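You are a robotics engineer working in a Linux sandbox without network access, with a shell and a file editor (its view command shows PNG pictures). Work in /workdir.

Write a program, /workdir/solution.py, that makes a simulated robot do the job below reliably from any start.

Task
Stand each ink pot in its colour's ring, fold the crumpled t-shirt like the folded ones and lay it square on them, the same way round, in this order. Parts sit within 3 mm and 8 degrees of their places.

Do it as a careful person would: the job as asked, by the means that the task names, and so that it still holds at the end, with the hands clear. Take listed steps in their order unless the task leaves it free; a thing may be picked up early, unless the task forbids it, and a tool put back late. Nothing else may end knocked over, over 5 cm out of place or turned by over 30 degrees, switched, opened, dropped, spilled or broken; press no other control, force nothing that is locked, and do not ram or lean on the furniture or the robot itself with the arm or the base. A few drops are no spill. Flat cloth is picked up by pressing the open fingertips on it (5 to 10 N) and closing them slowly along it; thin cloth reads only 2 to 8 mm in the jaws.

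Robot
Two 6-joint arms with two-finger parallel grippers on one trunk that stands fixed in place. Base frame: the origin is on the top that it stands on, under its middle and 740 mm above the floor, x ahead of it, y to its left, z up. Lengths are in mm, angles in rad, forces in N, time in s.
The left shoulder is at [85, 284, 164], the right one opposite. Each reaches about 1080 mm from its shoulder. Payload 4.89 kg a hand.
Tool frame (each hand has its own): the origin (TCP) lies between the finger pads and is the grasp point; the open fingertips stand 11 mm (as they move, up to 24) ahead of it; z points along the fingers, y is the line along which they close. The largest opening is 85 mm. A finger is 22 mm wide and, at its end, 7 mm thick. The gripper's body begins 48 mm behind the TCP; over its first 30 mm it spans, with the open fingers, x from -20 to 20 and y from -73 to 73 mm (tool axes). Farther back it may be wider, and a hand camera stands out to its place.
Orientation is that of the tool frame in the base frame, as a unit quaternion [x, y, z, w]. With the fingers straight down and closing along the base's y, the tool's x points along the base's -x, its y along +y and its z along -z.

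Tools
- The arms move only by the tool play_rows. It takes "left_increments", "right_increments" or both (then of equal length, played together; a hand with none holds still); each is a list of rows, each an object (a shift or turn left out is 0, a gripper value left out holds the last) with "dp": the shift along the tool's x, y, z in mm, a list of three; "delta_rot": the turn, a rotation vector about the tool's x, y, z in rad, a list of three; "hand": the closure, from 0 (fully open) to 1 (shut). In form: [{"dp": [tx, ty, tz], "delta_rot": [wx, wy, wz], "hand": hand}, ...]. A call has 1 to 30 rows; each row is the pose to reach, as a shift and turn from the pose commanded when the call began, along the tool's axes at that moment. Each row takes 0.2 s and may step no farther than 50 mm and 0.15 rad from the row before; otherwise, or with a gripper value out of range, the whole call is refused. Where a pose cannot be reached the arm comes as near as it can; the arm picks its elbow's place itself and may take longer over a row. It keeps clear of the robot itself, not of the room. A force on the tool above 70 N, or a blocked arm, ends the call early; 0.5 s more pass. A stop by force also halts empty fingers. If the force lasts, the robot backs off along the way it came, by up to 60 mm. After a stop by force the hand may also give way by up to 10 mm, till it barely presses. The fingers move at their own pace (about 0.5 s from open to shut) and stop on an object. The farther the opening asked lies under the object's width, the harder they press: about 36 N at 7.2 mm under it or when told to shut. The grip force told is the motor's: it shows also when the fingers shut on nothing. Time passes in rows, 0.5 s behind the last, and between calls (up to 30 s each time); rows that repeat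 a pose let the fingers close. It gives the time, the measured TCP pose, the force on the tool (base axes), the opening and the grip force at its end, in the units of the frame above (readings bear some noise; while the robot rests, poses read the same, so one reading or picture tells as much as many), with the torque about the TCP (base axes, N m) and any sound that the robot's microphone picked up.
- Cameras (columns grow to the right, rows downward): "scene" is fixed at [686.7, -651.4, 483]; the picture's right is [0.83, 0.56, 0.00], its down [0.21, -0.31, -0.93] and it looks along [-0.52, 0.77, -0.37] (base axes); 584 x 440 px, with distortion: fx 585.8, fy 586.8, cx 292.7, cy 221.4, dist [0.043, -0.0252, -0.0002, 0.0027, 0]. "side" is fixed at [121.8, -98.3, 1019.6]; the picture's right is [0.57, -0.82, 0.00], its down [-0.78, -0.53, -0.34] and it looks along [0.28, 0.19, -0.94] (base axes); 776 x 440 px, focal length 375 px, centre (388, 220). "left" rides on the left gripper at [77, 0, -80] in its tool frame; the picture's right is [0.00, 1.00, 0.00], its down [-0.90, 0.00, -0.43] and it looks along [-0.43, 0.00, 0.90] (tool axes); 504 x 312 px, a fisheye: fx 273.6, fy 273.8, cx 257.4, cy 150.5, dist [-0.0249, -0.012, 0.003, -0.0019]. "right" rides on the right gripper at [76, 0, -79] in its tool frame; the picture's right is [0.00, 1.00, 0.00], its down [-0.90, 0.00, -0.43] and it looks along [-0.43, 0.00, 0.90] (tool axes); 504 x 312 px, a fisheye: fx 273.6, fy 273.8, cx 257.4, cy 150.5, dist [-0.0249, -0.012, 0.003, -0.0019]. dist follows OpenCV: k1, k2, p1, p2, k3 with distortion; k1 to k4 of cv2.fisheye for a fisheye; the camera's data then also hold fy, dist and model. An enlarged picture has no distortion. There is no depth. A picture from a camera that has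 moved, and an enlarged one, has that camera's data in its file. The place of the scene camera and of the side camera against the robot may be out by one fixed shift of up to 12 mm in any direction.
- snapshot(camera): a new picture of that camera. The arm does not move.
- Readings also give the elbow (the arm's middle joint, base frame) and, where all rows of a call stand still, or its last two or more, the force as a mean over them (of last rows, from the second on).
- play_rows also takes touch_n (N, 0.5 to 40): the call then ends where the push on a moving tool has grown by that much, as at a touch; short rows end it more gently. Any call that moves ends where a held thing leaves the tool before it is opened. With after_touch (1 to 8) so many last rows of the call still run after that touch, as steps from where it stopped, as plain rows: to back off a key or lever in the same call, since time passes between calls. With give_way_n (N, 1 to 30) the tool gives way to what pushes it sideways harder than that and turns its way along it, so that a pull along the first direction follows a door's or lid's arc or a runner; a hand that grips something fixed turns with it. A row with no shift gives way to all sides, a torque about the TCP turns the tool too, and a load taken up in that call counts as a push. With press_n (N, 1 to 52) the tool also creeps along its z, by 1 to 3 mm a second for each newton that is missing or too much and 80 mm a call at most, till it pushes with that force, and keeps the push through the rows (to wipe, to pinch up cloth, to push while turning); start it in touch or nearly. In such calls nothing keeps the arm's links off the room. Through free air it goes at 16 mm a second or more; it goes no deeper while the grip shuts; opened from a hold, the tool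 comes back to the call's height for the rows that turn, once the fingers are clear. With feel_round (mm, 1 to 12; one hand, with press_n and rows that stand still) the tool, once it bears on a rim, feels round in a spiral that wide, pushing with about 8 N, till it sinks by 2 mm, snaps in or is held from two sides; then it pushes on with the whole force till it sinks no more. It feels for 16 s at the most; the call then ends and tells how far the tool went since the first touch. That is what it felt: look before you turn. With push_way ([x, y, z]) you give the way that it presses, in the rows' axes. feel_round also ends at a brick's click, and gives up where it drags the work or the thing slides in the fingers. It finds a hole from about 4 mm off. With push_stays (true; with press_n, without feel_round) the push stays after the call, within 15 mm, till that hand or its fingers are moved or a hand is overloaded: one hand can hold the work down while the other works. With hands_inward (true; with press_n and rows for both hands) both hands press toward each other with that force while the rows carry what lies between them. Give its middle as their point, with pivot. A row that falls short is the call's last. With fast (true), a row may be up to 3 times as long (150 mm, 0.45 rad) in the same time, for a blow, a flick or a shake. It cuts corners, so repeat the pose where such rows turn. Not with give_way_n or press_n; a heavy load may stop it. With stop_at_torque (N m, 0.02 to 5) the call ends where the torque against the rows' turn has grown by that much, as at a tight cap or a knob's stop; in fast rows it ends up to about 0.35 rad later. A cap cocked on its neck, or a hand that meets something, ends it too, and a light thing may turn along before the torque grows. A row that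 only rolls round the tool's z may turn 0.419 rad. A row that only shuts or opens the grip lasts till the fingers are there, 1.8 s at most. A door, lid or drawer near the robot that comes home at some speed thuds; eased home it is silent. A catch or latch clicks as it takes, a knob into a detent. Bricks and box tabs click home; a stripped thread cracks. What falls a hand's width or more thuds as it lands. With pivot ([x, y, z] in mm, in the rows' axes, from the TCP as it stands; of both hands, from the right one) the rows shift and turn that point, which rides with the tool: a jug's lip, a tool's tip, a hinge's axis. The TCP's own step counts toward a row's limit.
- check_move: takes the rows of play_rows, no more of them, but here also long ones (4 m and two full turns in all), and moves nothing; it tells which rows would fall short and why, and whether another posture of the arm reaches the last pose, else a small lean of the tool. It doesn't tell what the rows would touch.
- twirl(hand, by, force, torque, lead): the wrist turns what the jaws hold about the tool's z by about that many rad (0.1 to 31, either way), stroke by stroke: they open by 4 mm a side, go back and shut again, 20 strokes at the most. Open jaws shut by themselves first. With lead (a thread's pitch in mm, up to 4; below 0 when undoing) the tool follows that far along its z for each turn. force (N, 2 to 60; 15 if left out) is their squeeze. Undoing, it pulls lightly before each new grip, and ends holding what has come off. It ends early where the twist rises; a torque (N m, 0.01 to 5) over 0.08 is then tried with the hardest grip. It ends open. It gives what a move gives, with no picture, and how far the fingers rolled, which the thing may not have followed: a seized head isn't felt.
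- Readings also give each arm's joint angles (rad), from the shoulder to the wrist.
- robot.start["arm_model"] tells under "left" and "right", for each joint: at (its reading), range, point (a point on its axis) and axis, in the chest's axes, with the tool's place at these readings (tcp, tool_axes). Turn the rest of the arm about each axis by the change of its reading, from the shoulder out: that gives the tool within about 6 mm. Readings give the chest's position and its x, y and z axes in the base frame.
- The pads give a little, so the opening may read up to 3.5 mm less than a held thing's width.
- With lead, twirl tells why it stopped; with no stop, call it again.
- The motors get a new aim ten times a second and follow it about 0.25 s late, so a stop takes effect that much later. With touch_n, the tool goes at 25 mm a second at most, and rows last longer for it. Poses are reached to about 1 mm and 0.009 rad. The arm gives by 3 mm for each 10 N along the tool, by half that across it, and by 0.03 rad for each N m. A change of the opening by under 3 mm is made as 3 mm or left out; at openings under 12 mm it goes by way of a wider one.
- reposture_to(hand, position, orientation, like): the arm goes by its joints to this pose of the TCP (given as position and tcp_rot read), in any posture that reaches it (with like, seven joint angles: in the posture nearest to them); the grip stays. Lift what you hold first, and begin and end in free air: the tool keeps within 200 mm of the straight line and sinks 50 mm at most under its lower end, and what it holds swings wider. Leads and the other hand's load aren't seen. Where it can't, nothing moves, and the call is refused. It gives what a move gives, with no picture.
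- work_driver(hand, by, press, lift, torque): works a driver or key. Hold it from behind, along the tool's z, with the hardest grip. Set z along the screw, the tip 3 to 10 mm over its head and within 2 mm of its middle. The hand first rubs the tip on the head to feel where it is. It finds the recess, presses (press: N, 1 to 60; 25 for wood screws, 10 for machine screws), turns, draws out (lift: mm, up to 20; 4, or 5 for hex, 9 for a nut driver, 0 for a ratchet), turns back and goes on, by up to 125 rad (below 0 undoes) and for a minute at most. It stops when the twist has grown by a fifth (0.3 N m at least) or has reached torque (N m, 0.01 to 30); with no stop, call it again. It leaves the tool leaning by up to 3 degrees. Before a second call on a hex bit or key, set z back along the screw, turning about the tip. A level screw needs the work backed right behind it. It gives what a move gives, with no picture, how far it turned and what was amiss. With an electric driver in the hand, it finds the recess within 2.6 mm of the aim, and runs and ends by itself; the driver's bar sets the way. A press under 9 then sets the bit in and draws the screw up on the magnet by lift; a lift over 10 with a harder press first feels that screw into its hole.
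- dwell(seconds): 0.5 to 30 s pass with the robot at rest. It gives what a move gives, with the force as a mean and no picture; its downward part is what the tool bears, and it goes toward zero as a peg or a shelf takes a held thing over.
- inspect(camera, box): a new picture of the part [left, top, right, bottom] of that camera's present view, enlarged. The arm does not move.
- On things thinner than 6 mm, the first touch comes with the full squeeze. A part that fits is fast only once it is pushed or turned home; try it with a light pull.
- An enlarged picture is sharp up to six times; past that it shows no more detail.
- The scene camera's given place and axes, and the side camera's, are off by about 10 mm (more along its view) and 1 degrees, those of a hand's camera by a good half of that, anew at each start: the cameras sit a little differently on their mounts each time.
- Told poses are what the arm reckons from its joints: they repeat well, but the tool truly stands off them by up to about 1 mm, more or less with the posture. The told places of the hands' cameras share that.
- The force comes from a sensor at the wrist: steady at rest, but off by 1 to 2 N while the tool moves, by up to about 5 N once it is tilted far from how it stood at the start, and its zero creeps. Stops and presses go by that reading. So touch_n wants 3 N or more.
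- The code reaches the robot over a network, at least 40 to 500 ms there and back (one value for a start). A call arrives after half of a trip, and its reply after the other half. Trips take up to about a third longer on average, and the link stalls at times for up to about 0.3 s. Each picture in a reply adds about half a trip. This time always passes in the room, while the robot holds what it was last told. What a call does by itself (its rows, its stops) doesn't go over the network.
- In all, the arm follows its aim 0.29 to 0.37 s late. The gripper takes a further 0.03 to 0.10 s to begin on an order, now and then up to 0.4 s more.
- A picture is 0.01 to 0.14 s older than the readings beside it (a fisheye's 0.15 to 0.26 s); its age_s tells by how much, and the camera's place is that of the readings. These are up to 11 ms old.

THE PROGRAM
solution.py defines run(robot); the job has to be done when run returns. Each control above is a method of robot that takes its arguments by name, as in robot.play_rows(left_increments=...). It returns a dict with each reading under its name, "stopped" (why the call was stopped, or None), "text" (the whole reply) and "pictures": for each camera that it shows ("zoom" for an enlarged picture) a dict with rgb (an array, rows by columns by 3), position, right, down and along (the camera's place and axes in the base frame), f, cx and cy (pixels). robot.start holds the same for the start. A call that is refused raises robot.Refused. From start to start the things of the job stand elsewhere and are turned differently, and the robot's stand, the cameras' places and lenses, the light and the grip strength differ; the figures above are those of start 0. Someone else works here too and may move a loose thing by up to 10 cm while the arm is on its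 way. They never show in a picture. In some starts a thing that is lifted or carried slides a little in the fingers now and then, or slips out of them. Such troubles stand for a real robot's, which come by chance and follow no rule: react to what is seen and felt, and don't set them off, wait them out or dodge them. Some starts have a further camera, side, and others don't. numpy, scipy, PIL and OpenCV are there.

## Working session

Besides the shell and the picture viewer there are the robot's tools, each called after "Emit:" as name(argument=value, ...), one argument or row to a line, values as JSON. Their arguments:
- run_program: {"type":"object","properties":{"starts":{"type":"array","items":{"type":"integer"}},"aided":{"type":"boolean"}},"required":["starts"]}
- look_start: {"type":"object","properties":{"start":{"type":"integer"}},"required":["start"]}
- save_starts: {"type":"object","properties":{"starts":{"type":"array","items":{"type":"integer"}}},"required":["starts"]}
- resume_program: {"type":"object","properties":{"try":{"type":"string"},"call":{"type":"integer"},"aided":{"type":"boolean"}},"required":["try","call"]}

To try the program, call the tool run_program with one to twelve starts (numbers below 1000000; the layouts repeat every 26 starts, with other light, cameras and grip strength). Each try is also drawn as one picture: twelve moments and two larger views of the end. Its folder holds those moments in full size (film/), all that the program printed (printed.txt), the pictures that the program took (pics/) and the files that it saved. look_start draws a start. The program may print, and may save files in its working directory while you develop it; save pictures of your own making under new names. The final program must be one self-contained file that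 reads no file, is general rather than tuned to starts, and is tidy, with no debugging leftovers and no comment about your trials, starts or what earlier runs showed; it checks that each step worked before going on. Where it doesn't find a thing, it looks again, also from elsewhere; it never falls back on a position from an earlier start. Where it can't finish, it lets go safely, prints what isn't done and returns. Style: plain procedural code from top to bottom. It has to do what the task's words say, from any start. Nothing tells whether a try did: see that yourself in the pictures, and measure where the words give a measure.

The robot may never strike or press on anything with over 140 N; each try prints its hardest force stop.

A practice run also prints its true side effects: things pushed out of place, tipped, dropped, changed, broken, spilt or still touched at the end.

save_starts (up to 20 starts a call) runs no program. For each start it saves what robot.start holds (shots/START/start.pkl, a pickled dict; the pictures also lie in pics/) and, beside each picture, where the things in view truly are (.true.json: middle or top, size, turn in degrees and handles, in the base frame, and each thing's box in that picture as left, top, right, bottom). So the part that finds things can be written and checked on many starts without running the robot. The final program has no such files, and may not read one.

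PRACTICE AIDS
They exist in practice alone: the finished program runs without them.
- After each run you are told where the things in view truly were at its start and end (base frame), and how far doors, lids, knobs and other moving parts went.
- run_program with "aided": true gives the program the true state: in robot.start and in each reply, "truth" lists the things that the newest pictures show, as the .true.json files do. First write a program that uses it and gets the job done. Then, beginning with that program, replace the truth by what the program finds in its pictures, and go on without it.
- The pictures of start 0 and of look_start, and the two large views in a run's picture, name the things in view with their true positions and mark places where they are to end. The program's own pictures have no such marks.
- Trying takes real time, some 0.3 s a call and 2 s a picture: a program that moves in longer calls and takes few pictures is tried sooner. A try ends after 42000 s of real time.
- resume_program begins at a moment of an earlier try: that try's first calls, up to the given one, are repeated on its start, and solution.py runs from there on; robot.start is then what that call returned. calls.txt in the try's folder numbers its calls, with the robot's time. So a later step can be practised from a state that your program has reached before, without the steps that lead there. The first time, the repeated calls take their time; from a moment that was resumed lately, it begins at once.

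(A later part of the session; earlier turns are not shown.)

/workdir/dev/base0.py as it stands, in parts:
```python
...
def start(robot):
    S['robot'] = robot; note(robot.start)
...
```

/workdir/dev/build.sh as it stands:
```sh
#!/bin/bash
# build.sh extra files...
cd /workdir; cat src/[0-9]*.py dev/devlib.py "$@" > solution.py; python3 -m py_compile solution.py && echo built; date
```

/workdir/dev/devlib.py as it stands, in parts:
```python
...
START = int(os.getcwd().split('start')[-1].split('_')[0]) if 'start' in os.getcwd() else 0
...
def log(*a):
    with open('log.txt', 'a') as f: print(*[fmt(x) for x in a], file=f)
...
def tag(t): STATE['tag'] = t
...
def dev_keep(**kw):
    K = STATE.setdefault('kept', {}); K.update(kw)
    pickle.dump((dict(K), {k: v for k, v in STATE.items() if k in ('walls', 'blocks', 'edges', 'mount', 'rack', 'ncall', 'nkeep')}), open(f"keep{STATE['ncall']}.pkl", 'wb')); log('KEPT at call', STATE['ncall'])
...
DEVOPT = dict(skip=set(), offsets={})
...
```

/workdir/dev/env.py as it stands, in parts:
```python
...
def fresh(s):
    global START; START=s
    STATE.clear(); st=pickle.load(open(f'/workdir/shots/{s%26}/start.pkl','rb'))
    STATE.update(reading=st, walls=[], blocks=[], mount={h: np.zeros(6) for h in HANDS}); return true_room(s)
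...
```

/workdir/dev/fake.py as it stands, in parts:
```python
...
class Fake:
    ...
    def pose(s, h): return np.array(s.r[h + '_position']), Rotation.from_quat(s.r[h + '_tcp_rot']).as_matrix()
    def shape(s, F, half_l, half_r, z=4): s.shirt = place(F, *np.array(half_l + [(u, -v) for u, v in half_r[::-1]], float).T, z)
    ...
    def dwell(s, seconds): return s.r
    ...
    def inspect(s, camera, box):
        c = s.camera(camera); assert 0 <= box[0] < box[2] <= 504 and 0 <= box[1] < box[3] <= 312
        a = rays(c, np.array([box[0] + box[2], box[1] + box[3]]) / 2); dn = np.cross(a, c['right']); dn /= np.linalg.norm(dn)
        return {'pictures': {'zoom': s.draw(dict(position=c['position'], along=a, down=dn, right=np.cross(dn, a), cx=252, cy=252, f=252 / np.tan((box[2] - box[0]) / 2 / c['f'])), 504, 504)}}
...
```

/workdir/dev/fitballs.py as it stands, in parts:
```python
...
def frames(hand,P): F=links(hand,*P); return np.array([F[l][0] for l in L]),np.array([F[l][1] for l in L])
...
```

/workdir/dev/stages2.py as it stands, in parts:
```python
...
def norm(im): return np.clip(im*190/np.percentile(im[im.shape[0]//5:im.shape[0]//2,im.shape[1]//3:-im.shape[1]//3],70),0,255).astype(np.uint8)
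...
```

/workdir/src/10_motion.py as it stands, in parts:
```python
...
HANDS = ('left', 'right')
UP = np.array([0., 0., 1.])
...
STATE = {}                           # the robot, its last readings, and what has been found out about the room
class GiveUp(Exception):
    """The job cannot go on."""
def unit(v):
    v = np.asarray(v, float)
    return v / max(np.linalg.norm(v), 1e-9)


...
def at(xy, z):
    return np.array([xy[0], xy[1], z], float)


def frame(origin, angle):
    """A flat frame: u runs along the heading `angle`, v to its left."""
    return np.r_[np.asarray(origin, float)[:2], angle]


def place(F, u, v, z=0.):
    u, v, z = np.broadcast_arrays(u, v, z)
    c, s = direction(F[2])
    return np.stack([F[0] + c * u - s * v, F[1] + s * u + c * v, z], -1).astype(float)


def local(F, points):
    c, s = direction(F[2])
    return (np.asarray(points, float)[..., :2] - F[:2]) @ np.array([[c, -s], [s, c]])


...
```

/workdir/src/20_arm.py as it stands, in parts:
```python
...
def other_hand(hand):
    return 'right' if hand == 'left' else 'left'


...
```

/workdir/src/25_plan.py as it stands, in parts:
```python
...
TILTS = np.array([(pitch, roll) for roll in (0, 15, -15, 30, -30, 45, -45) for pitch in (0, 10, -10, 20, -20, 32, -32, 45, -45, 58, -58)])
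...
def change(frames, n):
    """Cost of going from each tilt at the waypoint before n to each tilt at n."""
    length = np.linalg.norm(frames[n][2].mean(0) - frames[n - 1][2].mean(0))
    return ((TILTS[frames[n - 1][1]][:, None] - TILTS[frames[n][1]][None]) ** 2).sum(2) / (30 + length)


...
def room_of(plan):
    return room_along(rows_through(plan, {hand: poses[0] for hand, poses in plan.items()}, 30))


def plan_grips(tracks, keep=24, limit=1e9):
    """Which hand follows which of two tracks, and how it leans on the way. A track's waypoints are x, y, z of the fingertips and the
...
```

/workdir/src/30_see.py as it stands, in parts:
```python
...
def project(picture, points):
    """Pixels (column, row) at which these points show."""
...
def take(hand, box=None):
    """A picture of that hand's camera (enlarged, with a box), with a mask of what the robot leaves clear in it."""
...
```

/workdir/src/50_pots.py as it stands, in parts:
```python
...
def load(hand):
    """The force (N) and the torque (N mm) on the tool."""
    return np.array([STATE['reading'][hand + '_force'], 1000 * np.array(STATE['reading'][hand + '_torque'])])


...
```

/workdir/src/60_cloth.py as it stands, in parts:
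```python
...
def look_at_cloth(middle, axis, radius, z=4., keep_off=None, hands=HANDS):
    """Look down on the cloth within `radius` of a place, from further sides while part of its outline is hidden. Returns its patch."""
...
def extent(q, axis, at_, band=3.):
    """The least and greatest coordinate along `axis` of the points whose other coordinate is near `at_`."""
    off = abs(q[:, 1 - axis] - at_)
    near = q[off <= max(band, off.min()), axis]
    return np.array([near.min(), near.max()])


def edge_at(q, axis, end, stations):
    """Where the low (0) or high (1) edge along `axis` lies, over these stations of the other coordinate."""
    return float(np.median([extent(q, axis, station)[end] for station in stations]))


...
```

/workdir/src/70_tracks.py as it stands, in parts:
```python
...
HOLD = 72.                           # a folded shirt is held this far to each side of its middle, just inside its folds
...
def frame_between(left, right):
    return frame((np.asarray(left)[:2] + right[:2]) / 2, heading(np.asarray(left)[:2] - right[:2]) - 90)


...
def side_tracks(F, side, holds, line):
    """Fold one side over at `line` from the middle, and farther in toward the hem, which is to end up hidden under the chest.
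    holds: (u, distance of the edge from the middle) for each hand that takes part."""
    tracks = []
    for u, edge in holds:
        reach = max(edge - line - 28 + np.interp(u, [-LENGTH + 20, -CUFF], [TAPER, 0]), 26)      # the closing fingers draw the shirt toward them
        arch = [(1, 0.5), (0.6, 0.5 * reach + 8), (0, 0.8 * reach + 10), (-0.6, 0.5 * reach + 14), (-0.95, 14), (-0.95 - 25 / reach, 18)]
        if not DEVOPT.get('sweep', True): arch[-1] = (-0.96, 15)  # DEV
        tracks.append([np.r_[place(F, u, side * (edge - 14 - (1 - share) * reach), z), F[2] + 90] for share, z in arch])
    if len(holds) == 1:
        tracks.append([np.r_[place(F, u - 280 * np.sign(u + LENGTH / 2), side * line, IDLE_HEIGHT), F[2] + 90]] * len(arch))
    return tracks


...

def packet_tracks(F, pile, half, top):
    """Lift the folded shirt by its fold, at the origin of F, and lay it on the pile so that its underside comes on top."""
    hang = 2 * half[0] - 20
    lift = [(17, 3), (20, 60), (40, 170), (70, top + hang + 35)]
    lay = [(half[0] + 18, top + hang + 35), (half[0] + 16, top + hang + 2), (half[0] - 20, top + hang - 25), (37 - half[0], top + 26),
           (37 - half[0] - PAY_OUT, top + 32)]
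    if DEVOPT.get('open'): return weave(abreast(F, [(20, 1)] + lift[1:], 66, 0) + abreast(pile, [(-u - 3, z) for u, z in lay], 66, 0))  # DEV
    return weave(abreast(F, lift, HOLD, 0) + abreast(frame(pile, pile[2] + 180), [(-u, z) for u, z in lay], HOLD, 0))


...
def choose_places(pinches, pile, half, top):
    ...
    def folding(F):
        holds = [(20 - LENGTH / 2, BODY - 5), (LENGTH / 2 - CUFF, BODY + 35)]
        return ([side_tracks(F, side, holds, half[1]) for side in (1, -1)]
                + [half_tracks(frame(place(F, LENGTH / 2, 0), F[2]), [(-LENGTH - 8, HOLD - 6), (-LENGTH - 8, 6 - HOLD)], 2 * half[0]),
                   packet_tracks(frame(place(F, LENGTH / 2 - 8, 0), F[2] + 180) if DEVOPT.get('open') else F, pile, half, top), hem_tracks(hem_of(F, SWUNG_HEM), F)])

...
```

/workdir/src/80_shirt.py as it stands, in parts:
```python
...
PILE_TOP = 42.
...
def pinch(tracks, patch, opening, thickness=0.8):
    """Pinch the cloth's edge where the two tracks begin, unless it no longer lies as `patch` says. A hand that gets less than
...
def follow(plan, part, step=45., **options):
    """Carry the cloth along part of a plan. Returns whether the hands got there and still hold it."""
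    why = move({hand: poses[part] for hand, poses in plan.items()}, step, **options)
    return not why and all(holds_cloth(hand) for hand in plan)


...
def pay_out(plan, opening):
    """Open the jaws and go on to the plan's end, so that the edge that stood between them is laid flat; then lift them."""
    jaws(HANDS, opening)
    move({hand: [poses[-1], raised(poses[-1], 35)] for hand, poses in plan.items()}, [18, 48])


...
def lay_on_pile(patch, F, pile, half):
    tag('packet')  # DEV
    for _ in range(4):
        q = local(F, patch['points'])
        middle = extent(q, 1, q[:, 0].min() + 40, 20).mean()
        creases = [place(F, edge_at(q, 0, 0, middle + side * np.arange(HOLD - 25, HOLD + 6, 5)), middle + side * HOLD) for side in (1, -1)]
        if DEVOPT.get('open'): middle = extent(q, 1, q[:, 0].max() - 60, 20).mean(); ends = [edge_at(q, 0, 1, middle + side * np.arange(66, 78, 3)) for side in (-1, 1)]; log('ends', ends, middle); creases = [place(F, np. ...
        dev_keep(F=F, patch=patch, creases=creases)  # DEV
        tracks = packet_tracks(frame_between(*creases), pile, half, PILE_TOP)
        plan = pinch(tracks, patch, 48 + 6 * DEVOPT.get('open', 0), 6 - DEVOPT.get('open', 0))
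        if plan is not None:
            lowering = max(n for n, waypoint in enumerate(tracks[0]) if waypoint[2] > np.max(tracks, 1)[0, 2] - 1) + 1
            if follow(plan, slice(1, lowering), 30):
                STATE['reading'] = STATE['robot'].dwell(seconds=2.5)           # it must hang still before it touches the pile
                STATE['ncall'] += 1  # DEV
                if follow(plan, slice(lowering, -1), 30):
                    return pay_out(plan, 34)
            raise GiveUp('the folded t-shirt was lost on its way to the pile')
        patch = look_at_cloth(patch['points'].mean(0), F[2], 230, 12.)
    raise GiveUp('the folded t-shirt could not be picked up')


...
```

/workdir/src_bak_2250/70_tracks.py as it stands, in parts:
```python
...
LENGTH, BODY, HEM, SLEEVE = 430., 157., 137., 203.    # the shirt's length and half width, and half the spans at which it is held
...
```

View /workdir/view/a.png

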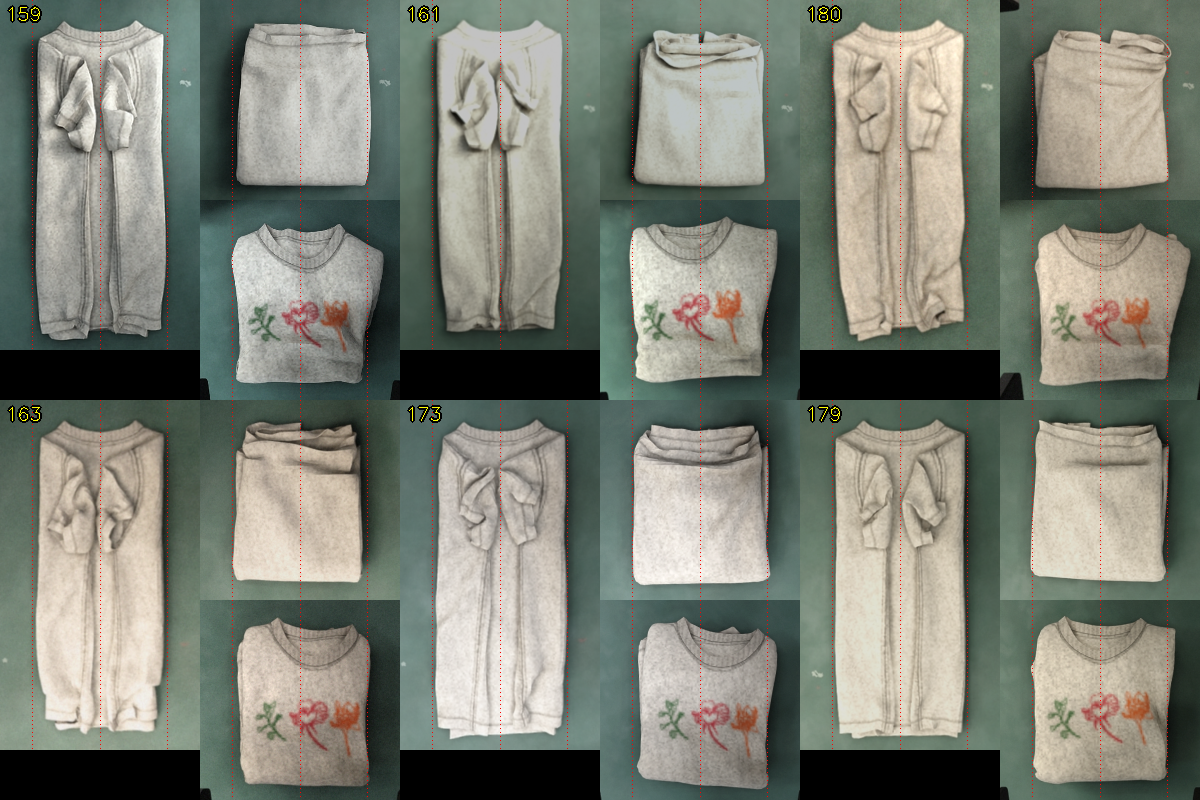

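```bash
cd /workdir; for s in 159 161 180; do echo == $s; awk '/^   frame/{print} /^BEST/{print; exit}' runs/039_start$s/log.txt | grep -v inf | sort -t']' -k2 -n | head -40 | tr '\n' ';' | sed 's/   frame//g' | cut -c1-1500; echo; done; cat dev/env.py; cat dev/resume.py
```

```text
== 159
BEST [533.7, [310.0, 35.0, -90.0]] of 249; [310.0, 35.0, -90.0] 533.7; [325.0, 50.0, -90.0] 679.1; [325.0, 110.0, -90.0] 773.2; [325.0, -10.0, -90.0] 826.2; [295.0, 20.0, 70.0] 866.0; [295.0, 20.0, -100.0] 882.9; [310.0, -10.0, 80.0] 964.0; [325.0, 20.0, 90.0] 971.2; [310.0, 50.0, 100.0] 2400.3;

== 161
BEST [740.2, [310.0, 95.0, -90.0]] of 213; [310.0, 95.0, -90.0] 740.2; [310.0, 110.0, -90.0] 741.1; [325.0, 95.0, -90.0] 883.9; [325.0, 65.0, 90.0] 948.8; [295.0, 95.0, 20.0] 1076.7; [325.0, 155.0, -90.0] 1079.3; [295.0, 125.0, 30.0] 1090.4;

== 180
BEST [758.4, [310.0, 110.0, -90.0]] of 186; [310.0, 110.0, -90.0] 758.4; [325.0, 95.0, -90.0] 927.8; [325.0, 155.0, -90.0] 1114.3; [310.0, 125.0, -100.0] 1175.1; [325.0, 50.0, 90.0] 2341.0; [310.0, 80.0, 100.0] 3505.7;

"exec this: loads src + devlib into the caller's globals, logs to stdout"
import os,sys,glob,pickle
os.makedirs('/tmp/e_start0',exist_ok=True); os.chdir('/tmp/e_start0')
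for f in sorted(glob.glob('/workdir/src/[0-9]*.py'))+['/workdir/dev/devlib.py']: exec(compile(open(f).read(),f,'exec'))
sys.path.insert(0,'/workdir/dev'); from mont import mont
def log(*a):
    if not os.environ.get('QUIET'): print(*[fmt(x) for x in a])
def fresh(s):
    global START; START=s
    STATE.clear(); st=pickle.load(open(f'/workdir/shots/{s%26}/start.pkl','rb'))
    STATE.update(reading=st, walls=[], blocks=[], mount={h: np.zeros(6) for h in HANDS}); return true_room(s)
def pics(pattern):
    return [pickle.load(open(f,'rb'))+(f,) for f in sorted(glob.glob('/workdir/runs/'+pattern))]
def show(ims,cols,labs=None,name='a'): mont([np.clip(i,0,255).astype(np.uint8) for i in ims],cols,f'/workdir/view/{name}.png',labs or ['']*len(ims))
np.set_printoptions(precision=1,suppress=True,linewidth=170)

class Wrapped:
    def __init__(self, robot, start): self._r, self.start = robot, start
    def __getattr__(self, n): return getattr(self._r, n)
def resume_state(robot, run, keep, call, npic):
    K, S = pickle.load(open(f'/workdir/runs/{run}/keep{keep}.pkl', 'rb'))
    s = int(run.split('start')[-1])
    STATE.update(S); STATE.update({'robot': Wrapped(robot, pickle.load(open(f'/workdir/shots/{s % 26}/start.pkl', 'rb'))), 'reading': robot.start, 'looked again': False, 'ncall': call, 'nkeep': npic})
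    return K
def old_patch(run, names, middle, z=4.):
    P = [pickle.load(open(f'/workdir/runs/{run}/my/{n}.pkl', 'rb'))[0] for n in names]
    return cloth_patch(P, middle, z, [b[:2] for b in STATE['blocks']])
def side_view(target, yaw, hand='left', pitch=38, dist=250, box=(110, 50, 400, 260)):
    R = down(yaw, pitch); p = np.asarray(target, float) - dist * (R @ [-0.43, 0, 0.9]) - R @ [77., 0, -80]
    room = room_alone(hand, p, R)[0]; log('side view room', room, p)
    if room > 10 and p[2] > 60:
        travel_alone(hand, (p, R), opening=OPENING); take(hand, list(box))
```

```bash
cd /workdir; cp -r src src_bak_0800; python3 - <<'E'
import re
p='/workdir/src/70_tracks.py'; s=open(p).read()
s=s.replace("packet_tracks(frame(place(F, LENGTH / 2 - 8, 0), F[2] + 180) if DEVOPT.get('open') else F, pile, half, top)","packet_tracks(F, pile, half, top)")
s=''.join(l for l in s.splitlines(True) if "DEVOPT.get('open')" not in l and "DEVOPT.get('sweep'" not in l)
open(p,'w').write(s)
p='/workdir/src/80_shirt.py'; s=open(p).read()
s=s.replace("48 + 6 * DEVOPT.get('open', 0), 6 - DEVOPT.get('open', 0))","48, 6)")
s=''.join(l for l in s.splitlines(True) if "DEVOPT.get('open')" not in l)
open(p,'w').write(s)
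p='/workdir/src/25_plan.py'; s=open(p).read()
s=s.replace("""    return ((TILTS[frames[n - 1][1]][:, None] - TILTS[frames[n][1]][None]) ** 2).sum(2) / (30 + length)""","""    turns = TILTS[frames[n - 1][1]][:, None] - TILTS[frames[n][1]][None]
    if STATE.get('stiff'): return (turns ** 2).sum(2) / (30 + length) + STATE['stiff'] * abs(turns[..., 0])  # DEV
    return (turns ** 2).sum(2) / (30 + length)""")
open(p,'w').write(s)
E
grep -n DEVOPT src/*; cat > dev/x6.py <<'E'
import os; os.environ['QUIET']='1'
exec(open('/workdir/dev/env.py').read())
for s in sys.argv[1:]:
    run=f'/workdir/runs/039_start{s}'; fresh(int(s))
    f=sorted(glob.glob(run+'/keep*.pkl'),key=lambda f:int(f.split('keep')[-1][:-4]))[-1]
    K,S=pickle.load(open(f,'rb')); STATE.update(S)
    pile,half,_=STATE['blocks'][1]
    for stiff in (0,2,6):
        STATE['stiff']=stiff
        tr=packet_tracks(frame_between(*K['creases']),pile,half,PILE_TOP)
        cost,plan=plan_grips(tr)
        print(s,'stiff',stiff,'cost',round(cost),'room',round(room_of(plan)))
        for h in HANDS:
            o=other_hand(h); out=[]
            for (p,R),(p2,_) in zip(plan[h],plan[o]):
                inw=unit(at(p2-p,0)); fw=np.cross(UP,inw)
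                out.append('%d/%d'%(np.degrees(np.arcsin(R[:,2]@inw)),np.degrees(np.arcsin(R[:,2]@fw))))
            print('   ',h,' '.join(out))
E
export OMP_NUM_THREADS=1; python3 dev/x6.py 159 161 180 163 173 174 175 179
```

```text
159 stiff 0 cost 109 room 30
    left 20/0 20/0 20/0 20/0 20/0 19/0 19/0 19/0 18/-15 8/-29 0/-29 -17/-29 -20/-45 -17/-29 -10/-14 0/0 0/0 0/0
    right 0/0 0/0 0/0 0/0 0/0 0/-14 0/0 0/14 9/29 17/29 27/29 37/30 36/31 37/29 28/28 19/14 19/14 19/14
159 stiff 2 cost 250 room 27
    left 10/0 10/0 10/0 10/0 10/0 9/0 10/-14 9/-29 8/-29 8/-29 0/-29 -8/-29 -12/-45 -12/-45 -16/-30 -18/-15 -18/-15 -18/-15
    right 10/0 10/0 10/0 10/0 10/0 10/-14 9/0 9/15 17/29 17/29 27/29 27/30 26/30 26/30 30/16 31/1 31/1 31/1
159 stiff 6 cost 449 room 19
    left 10/0 10/0 10/0 10/0 10/0 9/0 10/-14 9/-29 8/-29 8/-29 1/-44 1/-44 -5/-45 -5/-45 -4/-45 -4/-45 -6/-30 -6/-30
    right 10/0 10/0 10/0 10/0 10/0 10/-14 9/0 9/15 17/29 17/29 16/30 16/30 16/30 16/30 18/16 18/16 19/1 19/1
161 stiff 0 cost 117 room 28
    left 19/0 19/0 19/0 19/0 19/0 19/0 19/0 19/-1 9/-15 7/-30 0/-29 -9/-29 -9/-29 -10/-14 0/0 0/0 0/0 0/0
    right 0/0 0/0 0/0 0/0 0/0 0/0 0/14 2/29 9/29 15/44 23/43 31/43 31/43 33/42 29/27 31/13 31/13 32/0
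161 stiff 2 cost 237 room 24
    left 10/0 9/0 9/0 9/0 9/0 10/0 9/0 9/-15 9/-15 7/-30 0/-29 0/-29 0/-29 0/-14 0/0 0/0 0/0 0/0
    right 10/0 10/14 10/14 10/14 10/14 10/0 10/14 9/29 9/29 15/44 23/43 27/29 27/29 28/28 29/27 31/13 31/13 32/0
161 stiff 6 cost 365 room 24
    left 10/0 9/0 9/0 9/0 9/0 10/0 9/0 9/-15 9/-15 7/-30 0/-29 0/-29 0/-29 0/-14 0/0 0/0 0/0 0/0
    right 10/0 10/14 10/14 10/14 10/14 10/0 10/14 9/29 9/29 15/44 23/43 27/29 27/29 28/28 29/27 31/13 31/13 32/0
180 stiff 0 cost 123 room 28
    left 19/0 19/0 19/0 19/0 19/0 19/0 19/0 19/-1 9/-15 7/-30 0/-29 -9/-29 -9/-29 -10/-14 0/0 0/0 0/0 0/0
    right 0/0 0/14 0/14 0/14 0/14 0/14 0/14 2/29 9/29 15/44 23/43 31/43 31/43 33/42 29/27 31/13 31/13 32/0
180 stiff 2 cost 244 room 24
    left 9/0 9/0 9/0 9/0 9/0 9/0 9/0 9/-15 9/-15 7/-30 0/-29 0/-30 0/-29 0/-14 0/0 0/0 0/0 0/0
    right 9/0 10/14 10/14 10/14 10/14 10/14 10/29 9/29 9/29 15/44 23/43 27/29 27/29 28/28 29/27 31/13 31/13 32/0
180 stiff 6 cost 372 room 24
    left 9/0 9/0 9/0 9/0 9/0 9/0 9/0 9/-15 9/-15 7/-30 0/-29 0/-30 0/-29 0/-14 0/0 0/0 0/0 0/0
    right 9/0 10/14 10/14 10/14 10/14 10/14 10/29 9/29 9/29 15/44 23/43 27/29 27/29 28/28 29/27 31/13 31/13 32/0
163 stiff 0 cost 144 room 27
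    left -9/0 -9/0 -18/-15 -14/-31 -14/-31 -14/-31 -6/-30 2/-29 0/-14 0/-14 0/-14 0/-14 0/-14 0/0 0/0 0/0 0/0
    right 32/0 32/0 31/1 19/1 19/1 19/1 19/1 19/1 31/1 43/14 39/28 39/28 39/28 43/13 43/13 44/0 43/-13
163 stiff 2 cost 186 room 27
    left -19/0 -18/-15 -18/-15 -18/-15 -14/-31 -14/-31 -14/-31 -18/-15 -18/-15 -19/-14 -19/-14 -19/-14 -19/-14 -19/0 -19/0 -20/0 -19/0
    right 32/0 31/1 31/1 31/1 31/2 31/2 31/2 31/1 31/1 43/14 39/28 39/28 39/28 43/13 43/13 45/0 43/-13
163 stiff 6 cost 238 room 27
    left -19/0 -18/-15 -18/-15 -18/-15 -14/-31 -14/-31 -14/-31 -18/-15 -18/-15 -19/-14 -19/-14 -19/-14 -19/-14 -19/0 -19/0 -20/0 -19/0
    right 32/0 31/1 31/1 31/1 31/2 31/2 31/2 31/1 31/1 43/14 39/28 39/28 39/28 43/13 43/13 45/0 43/-13
173 stiff 0 cost 138 room 27
    left -10/0 -10/0 -18/-15 -18/-15 -18/-15 -18/-15 -18/-15 -18/-15 -9/-15 0/-14 0/-14 0/-14 0/-14 0/0 0/0 0/0 0/0
    right 32/0 32/0 31/1 31/1 31/1 31/1 31/1 31/1 31/1 43/14 39/28 39/28 39/28 43/13 43/13 44/0 44/0
173 stiff 2 cost 179 room 27
    left -20/0 -18/-15 -18/-15 -18/-15 -18/-15 -18/-15 -18/-15 -18/-15 -18/-15 -19/-15 -19/-14 -19/-14 -19/-14 -19/0 -19/0 -20/0 -20/0
    right 32/0 31/1 31/1 31/1 31/1 31/1 31/1 31/1 31/1 43/14 39/28 39/28 39/28 43/13 43/13 45/0 45/0
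173 stiff 6 cost 231 room 27
    left -20/0 -18/-15 -18/-15 -18/-15 -18/-15 -18/-15 -18/-15 -18/-15 -18/-15 -19/-15 -19/-14 -19/-14 -19/-14 -19/0 -19/0 -20/0 -20/0
    right 32/0 31/1 31/1 31/1 31/1 31/1 31/1 31/1 31/1 43/14 39/28 39/28 39/28 43/13 43/13 45/0 45/0
174 stiff 0 cost 124 room 27
    left 0/0 0/0 -10/0 -18/-15 -18/-15 -18/-15 -18/-15 -9/-15 0/-14 0/-15 0/-14 0/-14 0/-14 0/0 0/0 0/0 0/0
    right 19/0 19/0 32/0 31/1 31/1 31/1 31/1 31/1 31/1 43/15 39/28 39/28 39/28 43/13 43/13 45/0 43/-13
174 stiff 2 cost 178 room 27
    left -20/0 -18/-15 -18/-15 -18/-15 -18/-15 -18/-15 -18/-15 -18/-15 -18/-15 -19/-15 -19/-14 -19/-14 -19/-14 -19/0 -19/0 -19/0 -19/0
    right 31/0 31/1 31/1 31/1 31/1 31/1 31/1 31/1 31/1 43/14 39/28 39/28 39/28 43/13 43/13 45/0 43/-13
174 stiff 6 cost 230 room 27
    left -20/0 -18/-15 -18/-15 -18/-15 -18/-15 -18/-15 -18/-15 -18/-15 -18/-15 -19/-15 -19/-14 -19/-14 -19/-14 -19/0 -19/0 -19/0 -19/0
    right 31/0 31/1 31/1 31/1 31/1 31/1 31/1 31/1 31/1 43/14 39/28 39/28 39/28 43/13 43/13 45/0 43/-13
175 stiff 0 cost 138 room 27
    left -9/0 -9/0 -18/-15 -18/-15 -18/-15 -18/-15 -18/-15 -9/-15 0/-14 0/-14 0/-14 0/-14 0/-14 0/0 0/0 0/0 0/0
    right 31/0 32/0 31/1 31/1 31/1 31/1 31/1 31/1 31/1 43/14 39/28 39/28 39/28 43/13 43/13 45/0 43/-13
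175 stiff 2 cost 179 room 27
    left -19/0 -18/-15 -18/-15 -18/-15 -18/-15 -18/-15 -18/-15 -18/-15 -18/-15 -19/-14 -19/-14 -19/-14 -19/-14 -19/0 -19/0 -19/0 -19/0
    right 32/0 31/1 31/1 31/1 31/1 31/1 31/1 31/1 31/1 43/14 39/28 39/28 39/28 43/13 43/13 45/0 43/-13
175 stiff 6 cost 231 room 27
    left -19/0 -18/-15 -18/-15 -18/-15 -18/-15 -18/-15 -18/-15 -18/-15 -18/-15 -19/-14 -19/-14 -19/-14 -19/-14 -19/0 -19/0 -19/0 -19/0
    right 32/0 31/1 31/1 31/1 31/1 31/1 31/1 31/1 31/1 43/14 39/28 39/28 39/28 43/13 43/13 45/0 43/-13
179 stiff 0 cost 176 room 24
    left 10/0 0/0 -10/0 -18/-15 -24/-32 -24/-32 -14/-31 -6/-30 1/-29 0/-14 -1/-14 -1/-14 -1/-14 0/0 0/0 0/0 0/0
    right 10/0 19/0 32/0 31/1 31/2 31/2 31/2 31/2 30/16 39/28 33/42 33/42 33/42 40/26 29/27 31/13 31/13
179 stiff 2 cost 315 room 18
    left -20/0 -19/0 -19/0 -19/0 -19/0 -19/0 -14/-31 -14/-31 -16/-30 -17/-29 -20/-13 -20/-13 -20/-13 -19/1 -19/1 -19/0 -19/0
    right 32/0 31/-13 31/-13 31/-13 31/-13 31/-13 31/2 31/2 30/16 37/29 33/41 33/41 33/41 40/26 40/26 43/13 43/13
179 stiff 6 cost 1784 room -24
    left -10/0 -10/0 -10/0 -9/15 -9/15 -6/30 -2/-45 -6/-30 -7/-30 -10/-14 -10/-14 -10/-14 -10/-14 -9/0 -9/0 -9/0 -9/0
    right 32/0 32/0 32/0 31/-1 31/-1 31/-2 31/3 31/2 30/16 28/28 25/42 25/42 25/42 29/27 29/27 31/13 31/13
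```

```bash
cd /workdir; cat src/30_see.py | sed -n 1,110p; cat dev/fake.py | head -70
```

```text
# ---------------------------------------------------------------- pictures

MOUNT_PLAY = np.array([5, 5, 5, 0.6, 0.6, 0.6])       # how far a hand's camera may sit off its told place (mm) and axes (degrees)


def project(picture, points):
    """Pixels (column, row) at which these points show."""
    d = np.asarray(points, float) - picture['position']
    x, y, z = d @ picture['right'], d @ picture['down'], d @ picture['along']
    if picture.get('model') == 'fisheye':
        k, r = picture['dist'], np.hypot(x, y) + 1e-9
        t = np.minimum(np.arctan2(r, z), 1.35)
        scale = t * (1 + k[0] * t ** 2 + k[1] * t ** 4 + k[2] * t ** 6 + k[3] * t ** 8) / r
    else:
        scale = 1 / np.maximum(z, 1.)
    return np.stack([picture['cx'] + picture['f'] * x * scale, picture['cy'] + picture.get('fy', picture['f']) * y * scale], -1)


def rays(picture, pixels):
    pixels = np.asarray(pixels, float)
    x = (pixels[..., 0] - picture['cx']) / picture['f']
    y = (pixels[..., 1] - picture['cy']) / picture.get('fy', picture['f'])
    z = np.ones_like(x)
    if picture.get('model') == 'fisheye':
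        k, r = picture['dist'], np.hypot(x, y) + 1e-9
        t = r
        for _ in range(8):
            t = r / (1 + k[0] * t ** 2 + k[1] * t ** 4 + k[2] * t ** 6 + k[3] * t ** 8)
        x, y, z = x * np.sin(t) / r, y * np.sin(t) / r, np.cos(t)
    d = x[..., None] * picture['right'] + y[..., None] * picture['down'] + z[..., None] * picture['along']
    return d / np.linalg.norm(d, axis=-1, keepdims=True)


def on_plane(picture, pixels, z):
    d = rays(picture, pixels)
    return picture['position'] + d * (z - picture['position'][2]) / np.minimum(d[..., 2:], -1e-3)


def mounted(picture, mount):
    """The picture with its camera where it truly sits: `mount` is its shift (mm) and turn (degrees) in the tool's axes."""
    R, told = picture['tool'][1], picture['told']
    turn = R @ Rotation.from_rotvec(np.radians(mount[3:])).as_matrix() @ R.T
    return dict(picture, position=told[0] + R @ mount[:3], right=turn @ told[1], down=turn @ told[2], along=turn @ told[3])


def take(hand, box=None):
    """A picture of that hand's camera (enlarged, with a box), with a mask of what the robot leaves clear in it."""
    robot = STATE['robot']
    reply = robot.snapshot(camera=hand) if box is None else robot.inspect(camera=hand, box=box)
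    STATE['reading'] = {**STATE['reading'], **reply}
    picture = reply['pictures'][hand if box is None else 'zoom']
    told = [np.array(picture[key], float) for key in ('position', 'right', 'down', 'along')]
    picture = mounted(dict(picture, told=told, tool=pose(hand), hand=hand), STATE['mount'][hand])
    picture['clear'] = finger_mask(picture, width(hand)) & arm_mask(picture)
    note_picture(picture, reply)  # DEV
    return picture


def arm_mask(picture):
    height, breadth = picture['rgb'].shape[:2]
    d = rays(picture, np.dstack(np.meshgrid(np.arange(1, breadth, 3), np.arange(1, height, 3))))
    balls = np.vstack([TRUNK_BALLS + [0, 0, 0, 15]] + [arm_balls(hand, *pose(hand))[0][0, :16 if hand == picture['hand'] else None] for hand in HANDS])
    toward = balls[:, :3] - picture['position']
    hidden = (d @ toward.T > np.sqrt(np.maximum((toward ** 2).sum(1) - (balls[:, 3] + 10) ** 2, 0))).any(2)
    return cv2.resize((~hidden).astype(np.uint8), (breadth, height), interpolation=cv2.INTER_NEAREST)


def finger_mask(picture, opening):
    p, R = picture['tool']
    half, tip = opening / 2, TIP - 13 * (opening / OPENING) ** 2
    clear = np.ones(picture['rgb'].shape[:2], np.uint8)
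    for side in (1, -1):
        corners = [(x, side * y, z) for x in (-14, 14) for y, z in ((half - 3, tip + 3), (half + 13, tip + 3), (half + 26, -28), (half - 3, -28))]
        links = [(x, side * y, z) for x in (-22, 22) for y, z in ((half + 30, tip - 38), (half - 5, tip - 42), (0, -55), (0, -85), (80, -85))]
        for part in (corners, links):
            pixels = np.clip(project(picture, p + np.array(part) @ R.T), -5000, 5000)
            cv2.fillConvexPoly(clear, cv2.convexHull(pixels.astype(np.int32)), 0)
    return clear


def viewpoint(hand, target, yaw, height, lead=0.):
    """A pose whose camera sees `target` from this far, from as straight above as the arm allows, and what it costs.
    The picture's lower edge is toward `yaw`; the target shows `lead` degrees above its middle."""
    slants = np.array([0, 10, -10, 20, -20, 30, 40, 50, 60])
    sights = np.array([at(np.sin(slant) * direction(outward(hand, target)), -np.cos(slant)) for slant in np.radians(slants)])
    R = np.array([tilt_to(sight) for sight in sights]) @ down(yaw, lead - 25.5)
    p = at(target, 0) - height * sights - R @ [77., 0., -80.]
    cost = abs(slants) + crowding(room_alone(hand, p, R) - 10)
    return cost.min(), (p[cost.argmin()], R[cost.argmin()])


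def plan_view(picture, F, us, vs, z):
    """The picture laid onto the level z (rows along u, columns along v), and where it holds anything."""
    pixels = project(picture, place(F, us[:, None], vs[None], z)).astype(np.float32)
    rgb = cv2.remap(picture['rgb'], pixels[..., 0], pixels[..., 1], cv2.INTER_LINEAR).astype(np.float32)
    return rgb, cv2.remap(picture['clear'], pixels[..., 0], pixels[..., 1], cv2.INTER_NEAREST) > 0


def tints(rgb, blur=1.):
    """Log ratios of red and of blue to green, and the log brightness."""
    logs = np.log(cv2.GaussianBlur(np.asarray(rgb, np.float32), (0, 0), blur) + 6)
    return np.dstack([logs[..., 0] - logs[..., 1], logs[..., 2] - logs[..., 1]]), logs.mean(2)


def commonest(tint):
    counts, a, b = np.histogram2d(tint[:, 0], tint[:, 1], 100, [[-1, 1], [-1, 1]])
    i, j = np.unravel_index(ndimage.gaussian_filter(counts, 1.5).argmax(), counts.shape)
    return np.array([a[i], b[j]]) + 0.01
"""Kinematic stand-in for the robot with drawn pictures: checks row limits and reports low clearances."""
import pickle, json, sys, os, numpy as np, cv2, time
from scipy.spatial.transform import Rotation
COL = dict(black=(45, 45, 45), teal=(25, 150, 160), green=(70, 160, 50), orange=(235, 130, 50), red=(200, 30, 25))
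class Refused(Exception): pass
class Fake:
    Refused = Refused
    def __init__(s, n, M):
        s.M = M; s.start = pickle.load(open(f'/workdir/shots/{n%26}/start.pkl', 'rb')); T = {}; globals().update({k: M[k] for k in 'place frame local direction heading project rays at'.split()})
        for c in s.start['pictures']:
            for t in json.load(open(f'/workdir/shots/{n%26}/pics/000_{c}.true.json'))['things']: T[t['name']] = t
        s.start['truth'] = list(T.values()); s.r = {k: v for k, v in s.start.items() if k != 'pictures'}; s.T = M['table_frame'](n); s.r['stopped'] = None; s.r['text'] = ''
        s.pots = {c: at(T[c + ' ink pot']['centre'] if c + ' ink pot' in T else place(s.T, 250 + 50 * k, -60), 0) for k, c in enumerate(COL)}; s.held = {}; s.stage = 0; s.cloth = set()
        t = T.get('crumpled cream t-shirt'); oc = t and np.array(t['own_corners'])
        s.shirt = place(frame(t['centre'], heading(oc[3] - oc[2])) if t else frame(place(s.T, 307, 216), s.T[2] - 65), *np.load('/workdir/dev/heap.npy').T, 8)
    def pose(s, h): return np.array(s.r[h + '_position']), Rotation.from_quat(s.r[h + '_tcp_rot']).as_matrix()
    def shape(s, F, half_l, half_r, z=4): s.shirt = place(F, *np.array(half_l + [(u, -v) for u, v in half_r[::-1]], float).T, z)
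    def release(s):
        tips = [s.pose(h)[0] + 24 * s.pose(h)[1][:, 2] for h in ('left', 'right')]; s.stage += 1; K = s.M['STATE']['kept']
        full = [(-430, 0), (-430, 150), (-170, 157), (-130, 198), (-70, 190), (-12, 90), (0, 57), (-12, 0)]; strip = [(-430, 0), (-430, 91), (-12, 91), (0, 57), (-12, 0)]; pk = [(-219, 0), (-219, 91)] + strip[2:]
        F = frame(place(K['flat'], 215, 0), K['flat'][2])
        if s.stage == 1: s.shape(K['swung'], *[[(-140, 0), (-140, 150), (60, 160), (100, 215), (135, 210), (135, 0)]] * 2)
        if s.stage in (2, 3, 4, 5): s.shape(F, *[(full, full), (strip, full), (strip, strip), (pk, pk)][s.stage - 2])
        if s.stage == 6: s.shape(frame(place(K['pile'], 110, 0), K['pile'][2]), pk, pk, 52)
    def play_rows(s, left_increments=None, right_increments=None, **o):
        M = s.M; r = s.r = dict(s.r); lim = 3 if o.get('fast') else 1; P = {}; r['stopped'] = None; had = len(s.cloth)
        for h, rows in (('left', left_increments), ('right', right_increments)):
            if not rows: continue
            p0, R0 = s.pose(h); P[h] = [(p0, R0)]
            assert len(rows) <= 30
            for w in rows:
                p, R = p0 + R0 @ w['dp'], R0 @ Rotation.from_rotvec(w['delta_rot']).as_matrix()
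                assert np.linalg.norm(p - P[h][-1][0]) <= 50*lim and M['angle_between'](R, P[h][-1][1]) <= .15*lim, 'step'
                if h in s.held and p[2] < 47 and o.get('touch_n'): p[2] = 47; r['stopped'] = 'touch'
                P[h].append((p, R))
                if h in s.held: s.pots[s.held[h]] = p - [0, 0, 42]
                if 'hand' in w:
                    r[h+'_width'] = 85*(1-w['hand']); near = [c for c, q in s.pots.items() if np.linalg.norm(q + [0, 0, 42] - p) < 8]
                    if w['hand'] < 1: s.held.pop(h, 0); s.cloth.discard(h)
                    elif near: s.held[h] = near[0]; r[h+'_width'] = 31.6
                    else: s.cloth.add(h); r[h+'_width'] = 8. if s.stage == 5 else 2.8
            r[h+'_position'] = p.tolist(); r[h+'_tcp_rot'] = Rotation.from_matrix(R).as_quat().tolist()
        if had and not s.cloth: s.release()
        n = max(map(len, P.values())); keep = M['STATE']['walls']; M['true_room'](); room = M['room_along']({h: P[h][1:] for h in P}); M['STATE']['walls'] = keep
        if room < 8: print('   LOW', M['START'], 'call', M['STATE'].get('ncall', 0)+1, round(room), M['STATE'].get('tag'))
        r['time_s'] = round(r['time_s'] + .2*(n-1) + .7, 1)
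        return r
    def dwell(s, seconds): return s.r
    def draw(s, pic, w, h):
        told = pic
        if os.environ.get('MOUNT') and s.hand == 'left': pic = s.M['mounted'](dict(pic, tool=s.pose('left'), told=[np.array(pic[k]) for k in ('position', 'right', 'down', 'along')]), np.array(eval(os.environ['MOUNT']), float))
        k = 2; big = dict(pic, f=pic['f'] * k, fy=pic.get('fy', pic['f']) * k, cx=pic['cx'] * k + .5, cy=pic['cy'] * k + .5); e = pic['position']
        d = rays(big, np.dstack(np.meshgrid(np.arange(w * k), np.arange(h * k)))); q = local(s.T, e + d * (-e[2] / np.minimum(d[..., 2:], -1e-3)))
        im = np.zeros((h * k, w * k, 3), np.uint8); im[:] = (105, 130, 115); im[q[..., 0] > 570] = (170, 125, 85); im[(q[..., 0] < -235) | (q[..., 1] > 825)] = (175, 175, 180)
        def fill(P, c, hull=False):
            if ((P - e) @ pic['along']).min() < 5: return
            P = np.vstack([np.linspace(a, b, 6) for a, b in zip(P, np.roll(P, -1, 0))]); px = np.round(project(big, P) * 16).astype(np.int32)
            cv2.fillPoly(im, [cv2.convexHull(px) if hull else px], c, shift=4)
        circle = lambda p, r, z: place(frame(p, 0), *(r * direction(np.arange(0, 360, 10))).T, z)
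        fill(place(s.T, [237, 517, 517, 237], [-207, -207, -143, -143], 19), (235, 210, 165))
        for n, c in enumerate(COL.values()): fill(circle(place(s.T, 269 + 54 * n, -175), 23.7, 19), c); fill(circle(place(s.T, 269 + 54 * n, -175), 17.5, 19), (150, 110, 70))
        fill(place(frame(place(s.T, 362, 615), s.T[2] + 181), [-110, -110, 98, 110, 98, 110, 98], [-91, 91, 91, 57, 0, -57, -91], 40), (215, 208, 195)); fill(circle(place(s.T, 402, 615), 10, 42), (200, 60, 60))
        fill(s.shirt, (218, 211, 198))
        for c, p in sorted(s.pots.items(), key=lambda t: -np.linalg.norm(t[1] - e)):
            fill(np.vstack([circle(p, 16, 19 if 4 < p[2] < 19 else p[2]), circle(p, 15.3, p[2] + 49)]), tuple(int(.8 * v) for v in COL[c]), True); fill(circle(p, 15.3, p[2] + 49), COL[c])
        return dict(told, rgb=cv2.resize(im, (w, h), interpolation=cv2.INTER_AREA))
    def camera(s, h):
        s.hand = h; p, R = s.pose(h); a = np.radians(25.5)
        return dict(s.start['pictures'][h], position=p + R @ [77, 0, -80], right=R[:, 1], down=R @ [-np.cos(a), 0, -np.sin(a)], along=R @ [-np.sin(a), 0, np.cos(a)])
    def snapshot(s, camera): return {'pictures': {camera: s.draw(s.camera(camera), 504, 312) if camera in ('left', 'right') else s.start['pictures']['scene']}}
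```

```bash
cd /workdir; cat > dev/b40.py <<'E'
DEVOPT['end'] = True
VAR = {185: 'film', 187: 'film', 211: 'stiff', 206: 'stiff', 207: 'stiff', 237: 'slow', 213: 'slow', 232: 'slow', 239: 'both', 258: 'both', 182: 'stiff', 205: 'stiff'}.get(START, 'both')
def dev_hang(name, hands=True):
    r = STATE['robot']; cam = r.start['pictures']['scene']; tag(name)
    mid = (pose('left')[0] + pose('right')[0]) / 2; mid[2] = (mid[2] + 40) / 2
    c = project(dict(cam, position=np.array(cam['position']), model=None), mid); h = cam['f'] * 190 / np.linalg.norm(mid - cam['position']); H, W = cam['rgb'].shape[:2]
    box = [int(v) for v in np.clip([c[0] - h, c[1] - h, c[0] + h, c[1] + h], 0, [W, H, W, H])]
    if box[2] - box[0] > 30 and box[3] - box[1] > 30:
        z = r.inspect(camera='scene', box=box); STATE['ncall'] += 1; STATE['nkeep'] += 1
        cv2.imwrite(f"my/{STATE['nkeep']:03d}_{name}_scene.png", z['pictures']['zoom']['rgb'][:, :, ::-1])
    for hand in HANDS if hands else (): take(hand, [130, 60, 380, 312])
def lay_on_pile(patch, F, pile, half):
    tag('packet'); log('VARIANT', VAR)
    for _ in range(4):
        q = local(F, patch['points'])
        middle = extent(q, 1, q[:, 0].min() + 40, 20).mean()
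        creases = [place(F, edge_at(q, 0, 0, middle + side * np.arange(HOLD - 25, HOLD + 6, 5)), middle + side * HOLD) for side in (1, -1)]
        dev_keep(F=F, patch=patch, creases=creases)
        tracks = packet_tracks(frame_between(*creases), pile, half, PILE_TOP)
        high = np.max(tracks, 1)[0, 2]
        if VAR in ('slow', 'both'):
            for track in tracks:
                for w in track: w[2] += 25 * (w[2] > high - 1)
            high += 25
        STATE['stiff'] = 2 * (VAR in ('stiff', 'both'))
        plan = pinch(tracks, patch, 48, 6)
        if plan is not None:
            top = [n for n, w in enumerate(tracks[0]) if w[2] > high - 1]; lowering = top[-1] + 1
            step = 16 if VAR in ('slow', 'both') else 30
            if VAR == 'film':
                marks = [1, top[0] + 1, top[len(top) // 2] + 1, lowering - 2]
                for a, b in zip(marks, marks[1:]): follow(plan, slice(a, b), step); dev_hang(f'carry{b}')
                ok = follow(plan, slice(marks[-1], lowering), step)
            else:
                ok = follow(plan, slice(1, top[0] + 1), 30) and follow(plan, slice(top[0] + 1, lowering), step) if step < 30 else follow(plan, slice(1, lowering), 30)
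            if ok:
                STATE['reading'] = STATE['robot'].dwell(seconds=1.5); STATE['ncall'] += 1
                dev_hang('hang')
                if VAR == 'film': follow(plan, slice(lowering, lowering + 2), 30); dev_hang('touch'); lowering += 2
                if follow(plan, slice(lowering, -1), 30):
                    return pay_out(plan, 34)
            raise GiveUp('the folded t-shirt was lost on its way to the pile')
        patch = look_at_cloth(patch['points'].mean(0), F[2], 230, 12.)
    raise GiveUp('the folded t-shirt could not be picked up')
E
sed -n 70,100p dev/fake.py; dev/build.sh dev/b40.py; export OMP_NUM_THREADS=1; timeout 500 python3 dev/fake.py 185 211 237 239 182 2>&1 | tail -30
```

```text
    def snapshot(s, camera): return {'pictures': {camera: s.draw(s.camera(camera), 504, 312) if camera in ('left', 'right') else s.start['pictures']['scene']}}
    def inspect(s, camera, box):
        c = s.camera(camera); assert 0 <= box[0] < box[2] <= 504 and 0 <= box[1] < box[3] <= 312
        a = rays(c, np.array([box[0] + box[2], box[1] + box[3]]) / 2); dn = np.cross(a, c['right']); dn /= np.linalg.norm(dn)
        return {'pictures': {'zoom': s.draw(dict(position=c['position'], along=a, down=dn, right=np.cross(dn, a), cx=252, cy=252, f=252 / np.tan((box[2] - box[0]) / 2 / c['f'])), 504, 504)}}
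if __name__ == '__main__':
    for n in map(int, sys.argv[1:]):
        d = f'/tmp/fake_start{n}'; os.system(f'rm -rf {d}; mkdir -p {d}'); os.chdir(d); t0 = time.time()
        M = {}; exec(compile(open('/workdir/solution.py').read(), 'solution.py', 'exec'), M); f = Fake(n, M)
        M['run'](f); print(n, 'time', f.r['time_s'], 'stage', f.stage, 'cpu', round(time.time() - t0), flush=True)
built
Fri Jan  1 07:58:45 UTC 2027
Traceback (most recent call last):
  File "/workdir/dev/fake.py", line 79, in <module>
    M['run'](f); print(n, 'time', f.r['time_s'], 'stage', f.stage, 'cpu', round(time.time() - t0), flush=True)
    ~~~~~~~~^^^
  File "solution.py", line 1840, in run
    fold_shirt(heap, pile)
    ~~~~~~~~~~^^^^^^^^^^^^
  File "solution.py", line 1809, in fold_shirt
    lay_on_pile(patch, F, pile, half)
    ~~~~~~~~~~~^^^^^^^^^^^^^^^^^^^^^^
  File "solution.py", line 1975, in lay_on_pile
    for a, b in zip(marks, marks[1:]): follow(plan, slice(a, b), step); dev_hang(f'carry{b}')
                                                                        ~~~~~~~~^^^^^^^^^^^^^
  File "solution.py", line 1952, in dev_hang
    z = r.inspect(camera='scene', box=box); STATE['ncall'] += 1; STATE['nkeep'] += 1
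  File "/workdir/dev/fake.py", line 72, in inspect
    c = s.camera(camera); assert 0 <= box[0] < box[2] <= 504 and 0 <= box[1] < box[3] <= 312
  File "/workdir/dev/fake.py", line 68, in camera
    s.hand = h; p, R = s.pose(h); a = np.radians(25.5)
                       ~~~~~~^^^
  File "/workdir/dev/fake.py", line 16, in pose
    def pose(s, h): return np.array(s.r[h + '_position']), Rotation.from_quat(s.r[h + '_tcp_rot']).as_matrix()
                                    ~~~^^^^^^^^^^^^^^^^^
KeyError: 'scene_position'
```

```bash
cd /workdir; sed -i "s|    def inspect(s, camera, box):|    def inspect(s, camera, box):\n        if camera == 'scene': return {'pictures': {'zoom': s.start['pictures']['scene']}}|" dev/fake.py; export OMP_NUM_THREADS=1; for n in 185 211 237 239 182 205; do timeout 500 python3 dev/fake.py $n > /tmp/f$n.txt 2>&1 & done; wait; tail -n 5 /tmp/f185.txt /tmp/f211.txt /tmp/f237.txt /tmp/f239.txt /tmp/f182.txt /tmp/f205.txt; nproc
```

```text
==> /tmp/f185.txt <==
Done: the ink pots stand in their rings, and the t-shirt lies folded on the pile.
185 time 282.6 stage 6 cpu 242

==> /tmp/f211.txt <==
Done: the ink pots stand in their rings, and the t-shirt lies folded on the pile.
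211 time 280.5 stage 6 cpu 241

==> /tmp/f237.txt <==
Done: the ink pots stand in their rings, and the t-shirt lies folded on the pile.
237 time 284.8 stage 6 cpu 243

==> /tmp/f239.txt <==
Done: the ink pots stand in their rings, and the t-shirt lies folded on the pile.
239 time 300.3 stage 6 cpu 228

==> /tmp/f182.txt <==
Done: the ink pots stand in their rings, and the t-shirt lies folded on the pile.
182 time 248.0 stage 6 cpu 257

==> /tmp/f205.txt <==
Stopped: the arms have no room to work the t-shirt where it lies. Not done: fold the t-shirt and lay it on the pile.
205 time 195.3 stage 5 cpu 263
1
```

```bash
cd /workdir; tail -8 /tmp/fake_start205/log.txt | cut -c1-250; python3 - <<'E'
p='/workdir/dev/b40.py'; s=open(p).read()
s=s.replace("        plan = pinch(tracks, patch, 48, 6)\n","        trial = plan_grips(tracks)[1]\n        if trial is None or room_of(trial) < 10: STATE['stiff'] = 0; log('NOT STIFF')\n        plan = pinch(tracks, patch, 48, 6)\n").replace("205: 'stiff'","186: 'stiff'")
open(p,'w').write(s)
E
dev/build.sh dev/b40.py; export OMP_NUM_THREADS=1;  timeout 500 python3 dev/fake.py 186
```

```text
packet [-215.4, -89.0] [-2.3, 88.0]
VARIANT stiff
KEPT at call 118
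plan 1405.3 {'left': [[287, 95, 29, -10, 0], [485, 585, 100, 0, 10]], 'right': [[440, 95, 29, -30, 0], [494, 433, 99, -15, 29]]}
      why left 43 {'wall0': [-10, 14, [279.0, 200.0, 299.0]], 'wall2': [-17, 14, [279.0, 200.0, 299.0]]}
GAVE UP the arms have no room to work the t-shirt where it lies
  #119 t=194.4 real=262 rows=1  l:[404, 181, 281] e=0 F=[0.0, 0.0, 0.0]  w=60.00000000000001 r:[511, -584, 260] e=0 F=[0.0, 0.0, 0.0]  w=60.00000000000001  
  #120 t=195.3 real=262 rows=1  l:[404, 181, 281] e=0 F=[0.0, 0.0, 0.0]  w=60.00000000000001 r:[511, -584, 260] e=0 F=[0.0, 0.0, 0.0]  w=60.00000000000001  
built
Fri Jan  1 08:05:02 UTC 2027
Done: the ink pots stand in their rings, and the t-shirt lies folded on the pile.
186 time 261.3 stage 6 cpu 84
```

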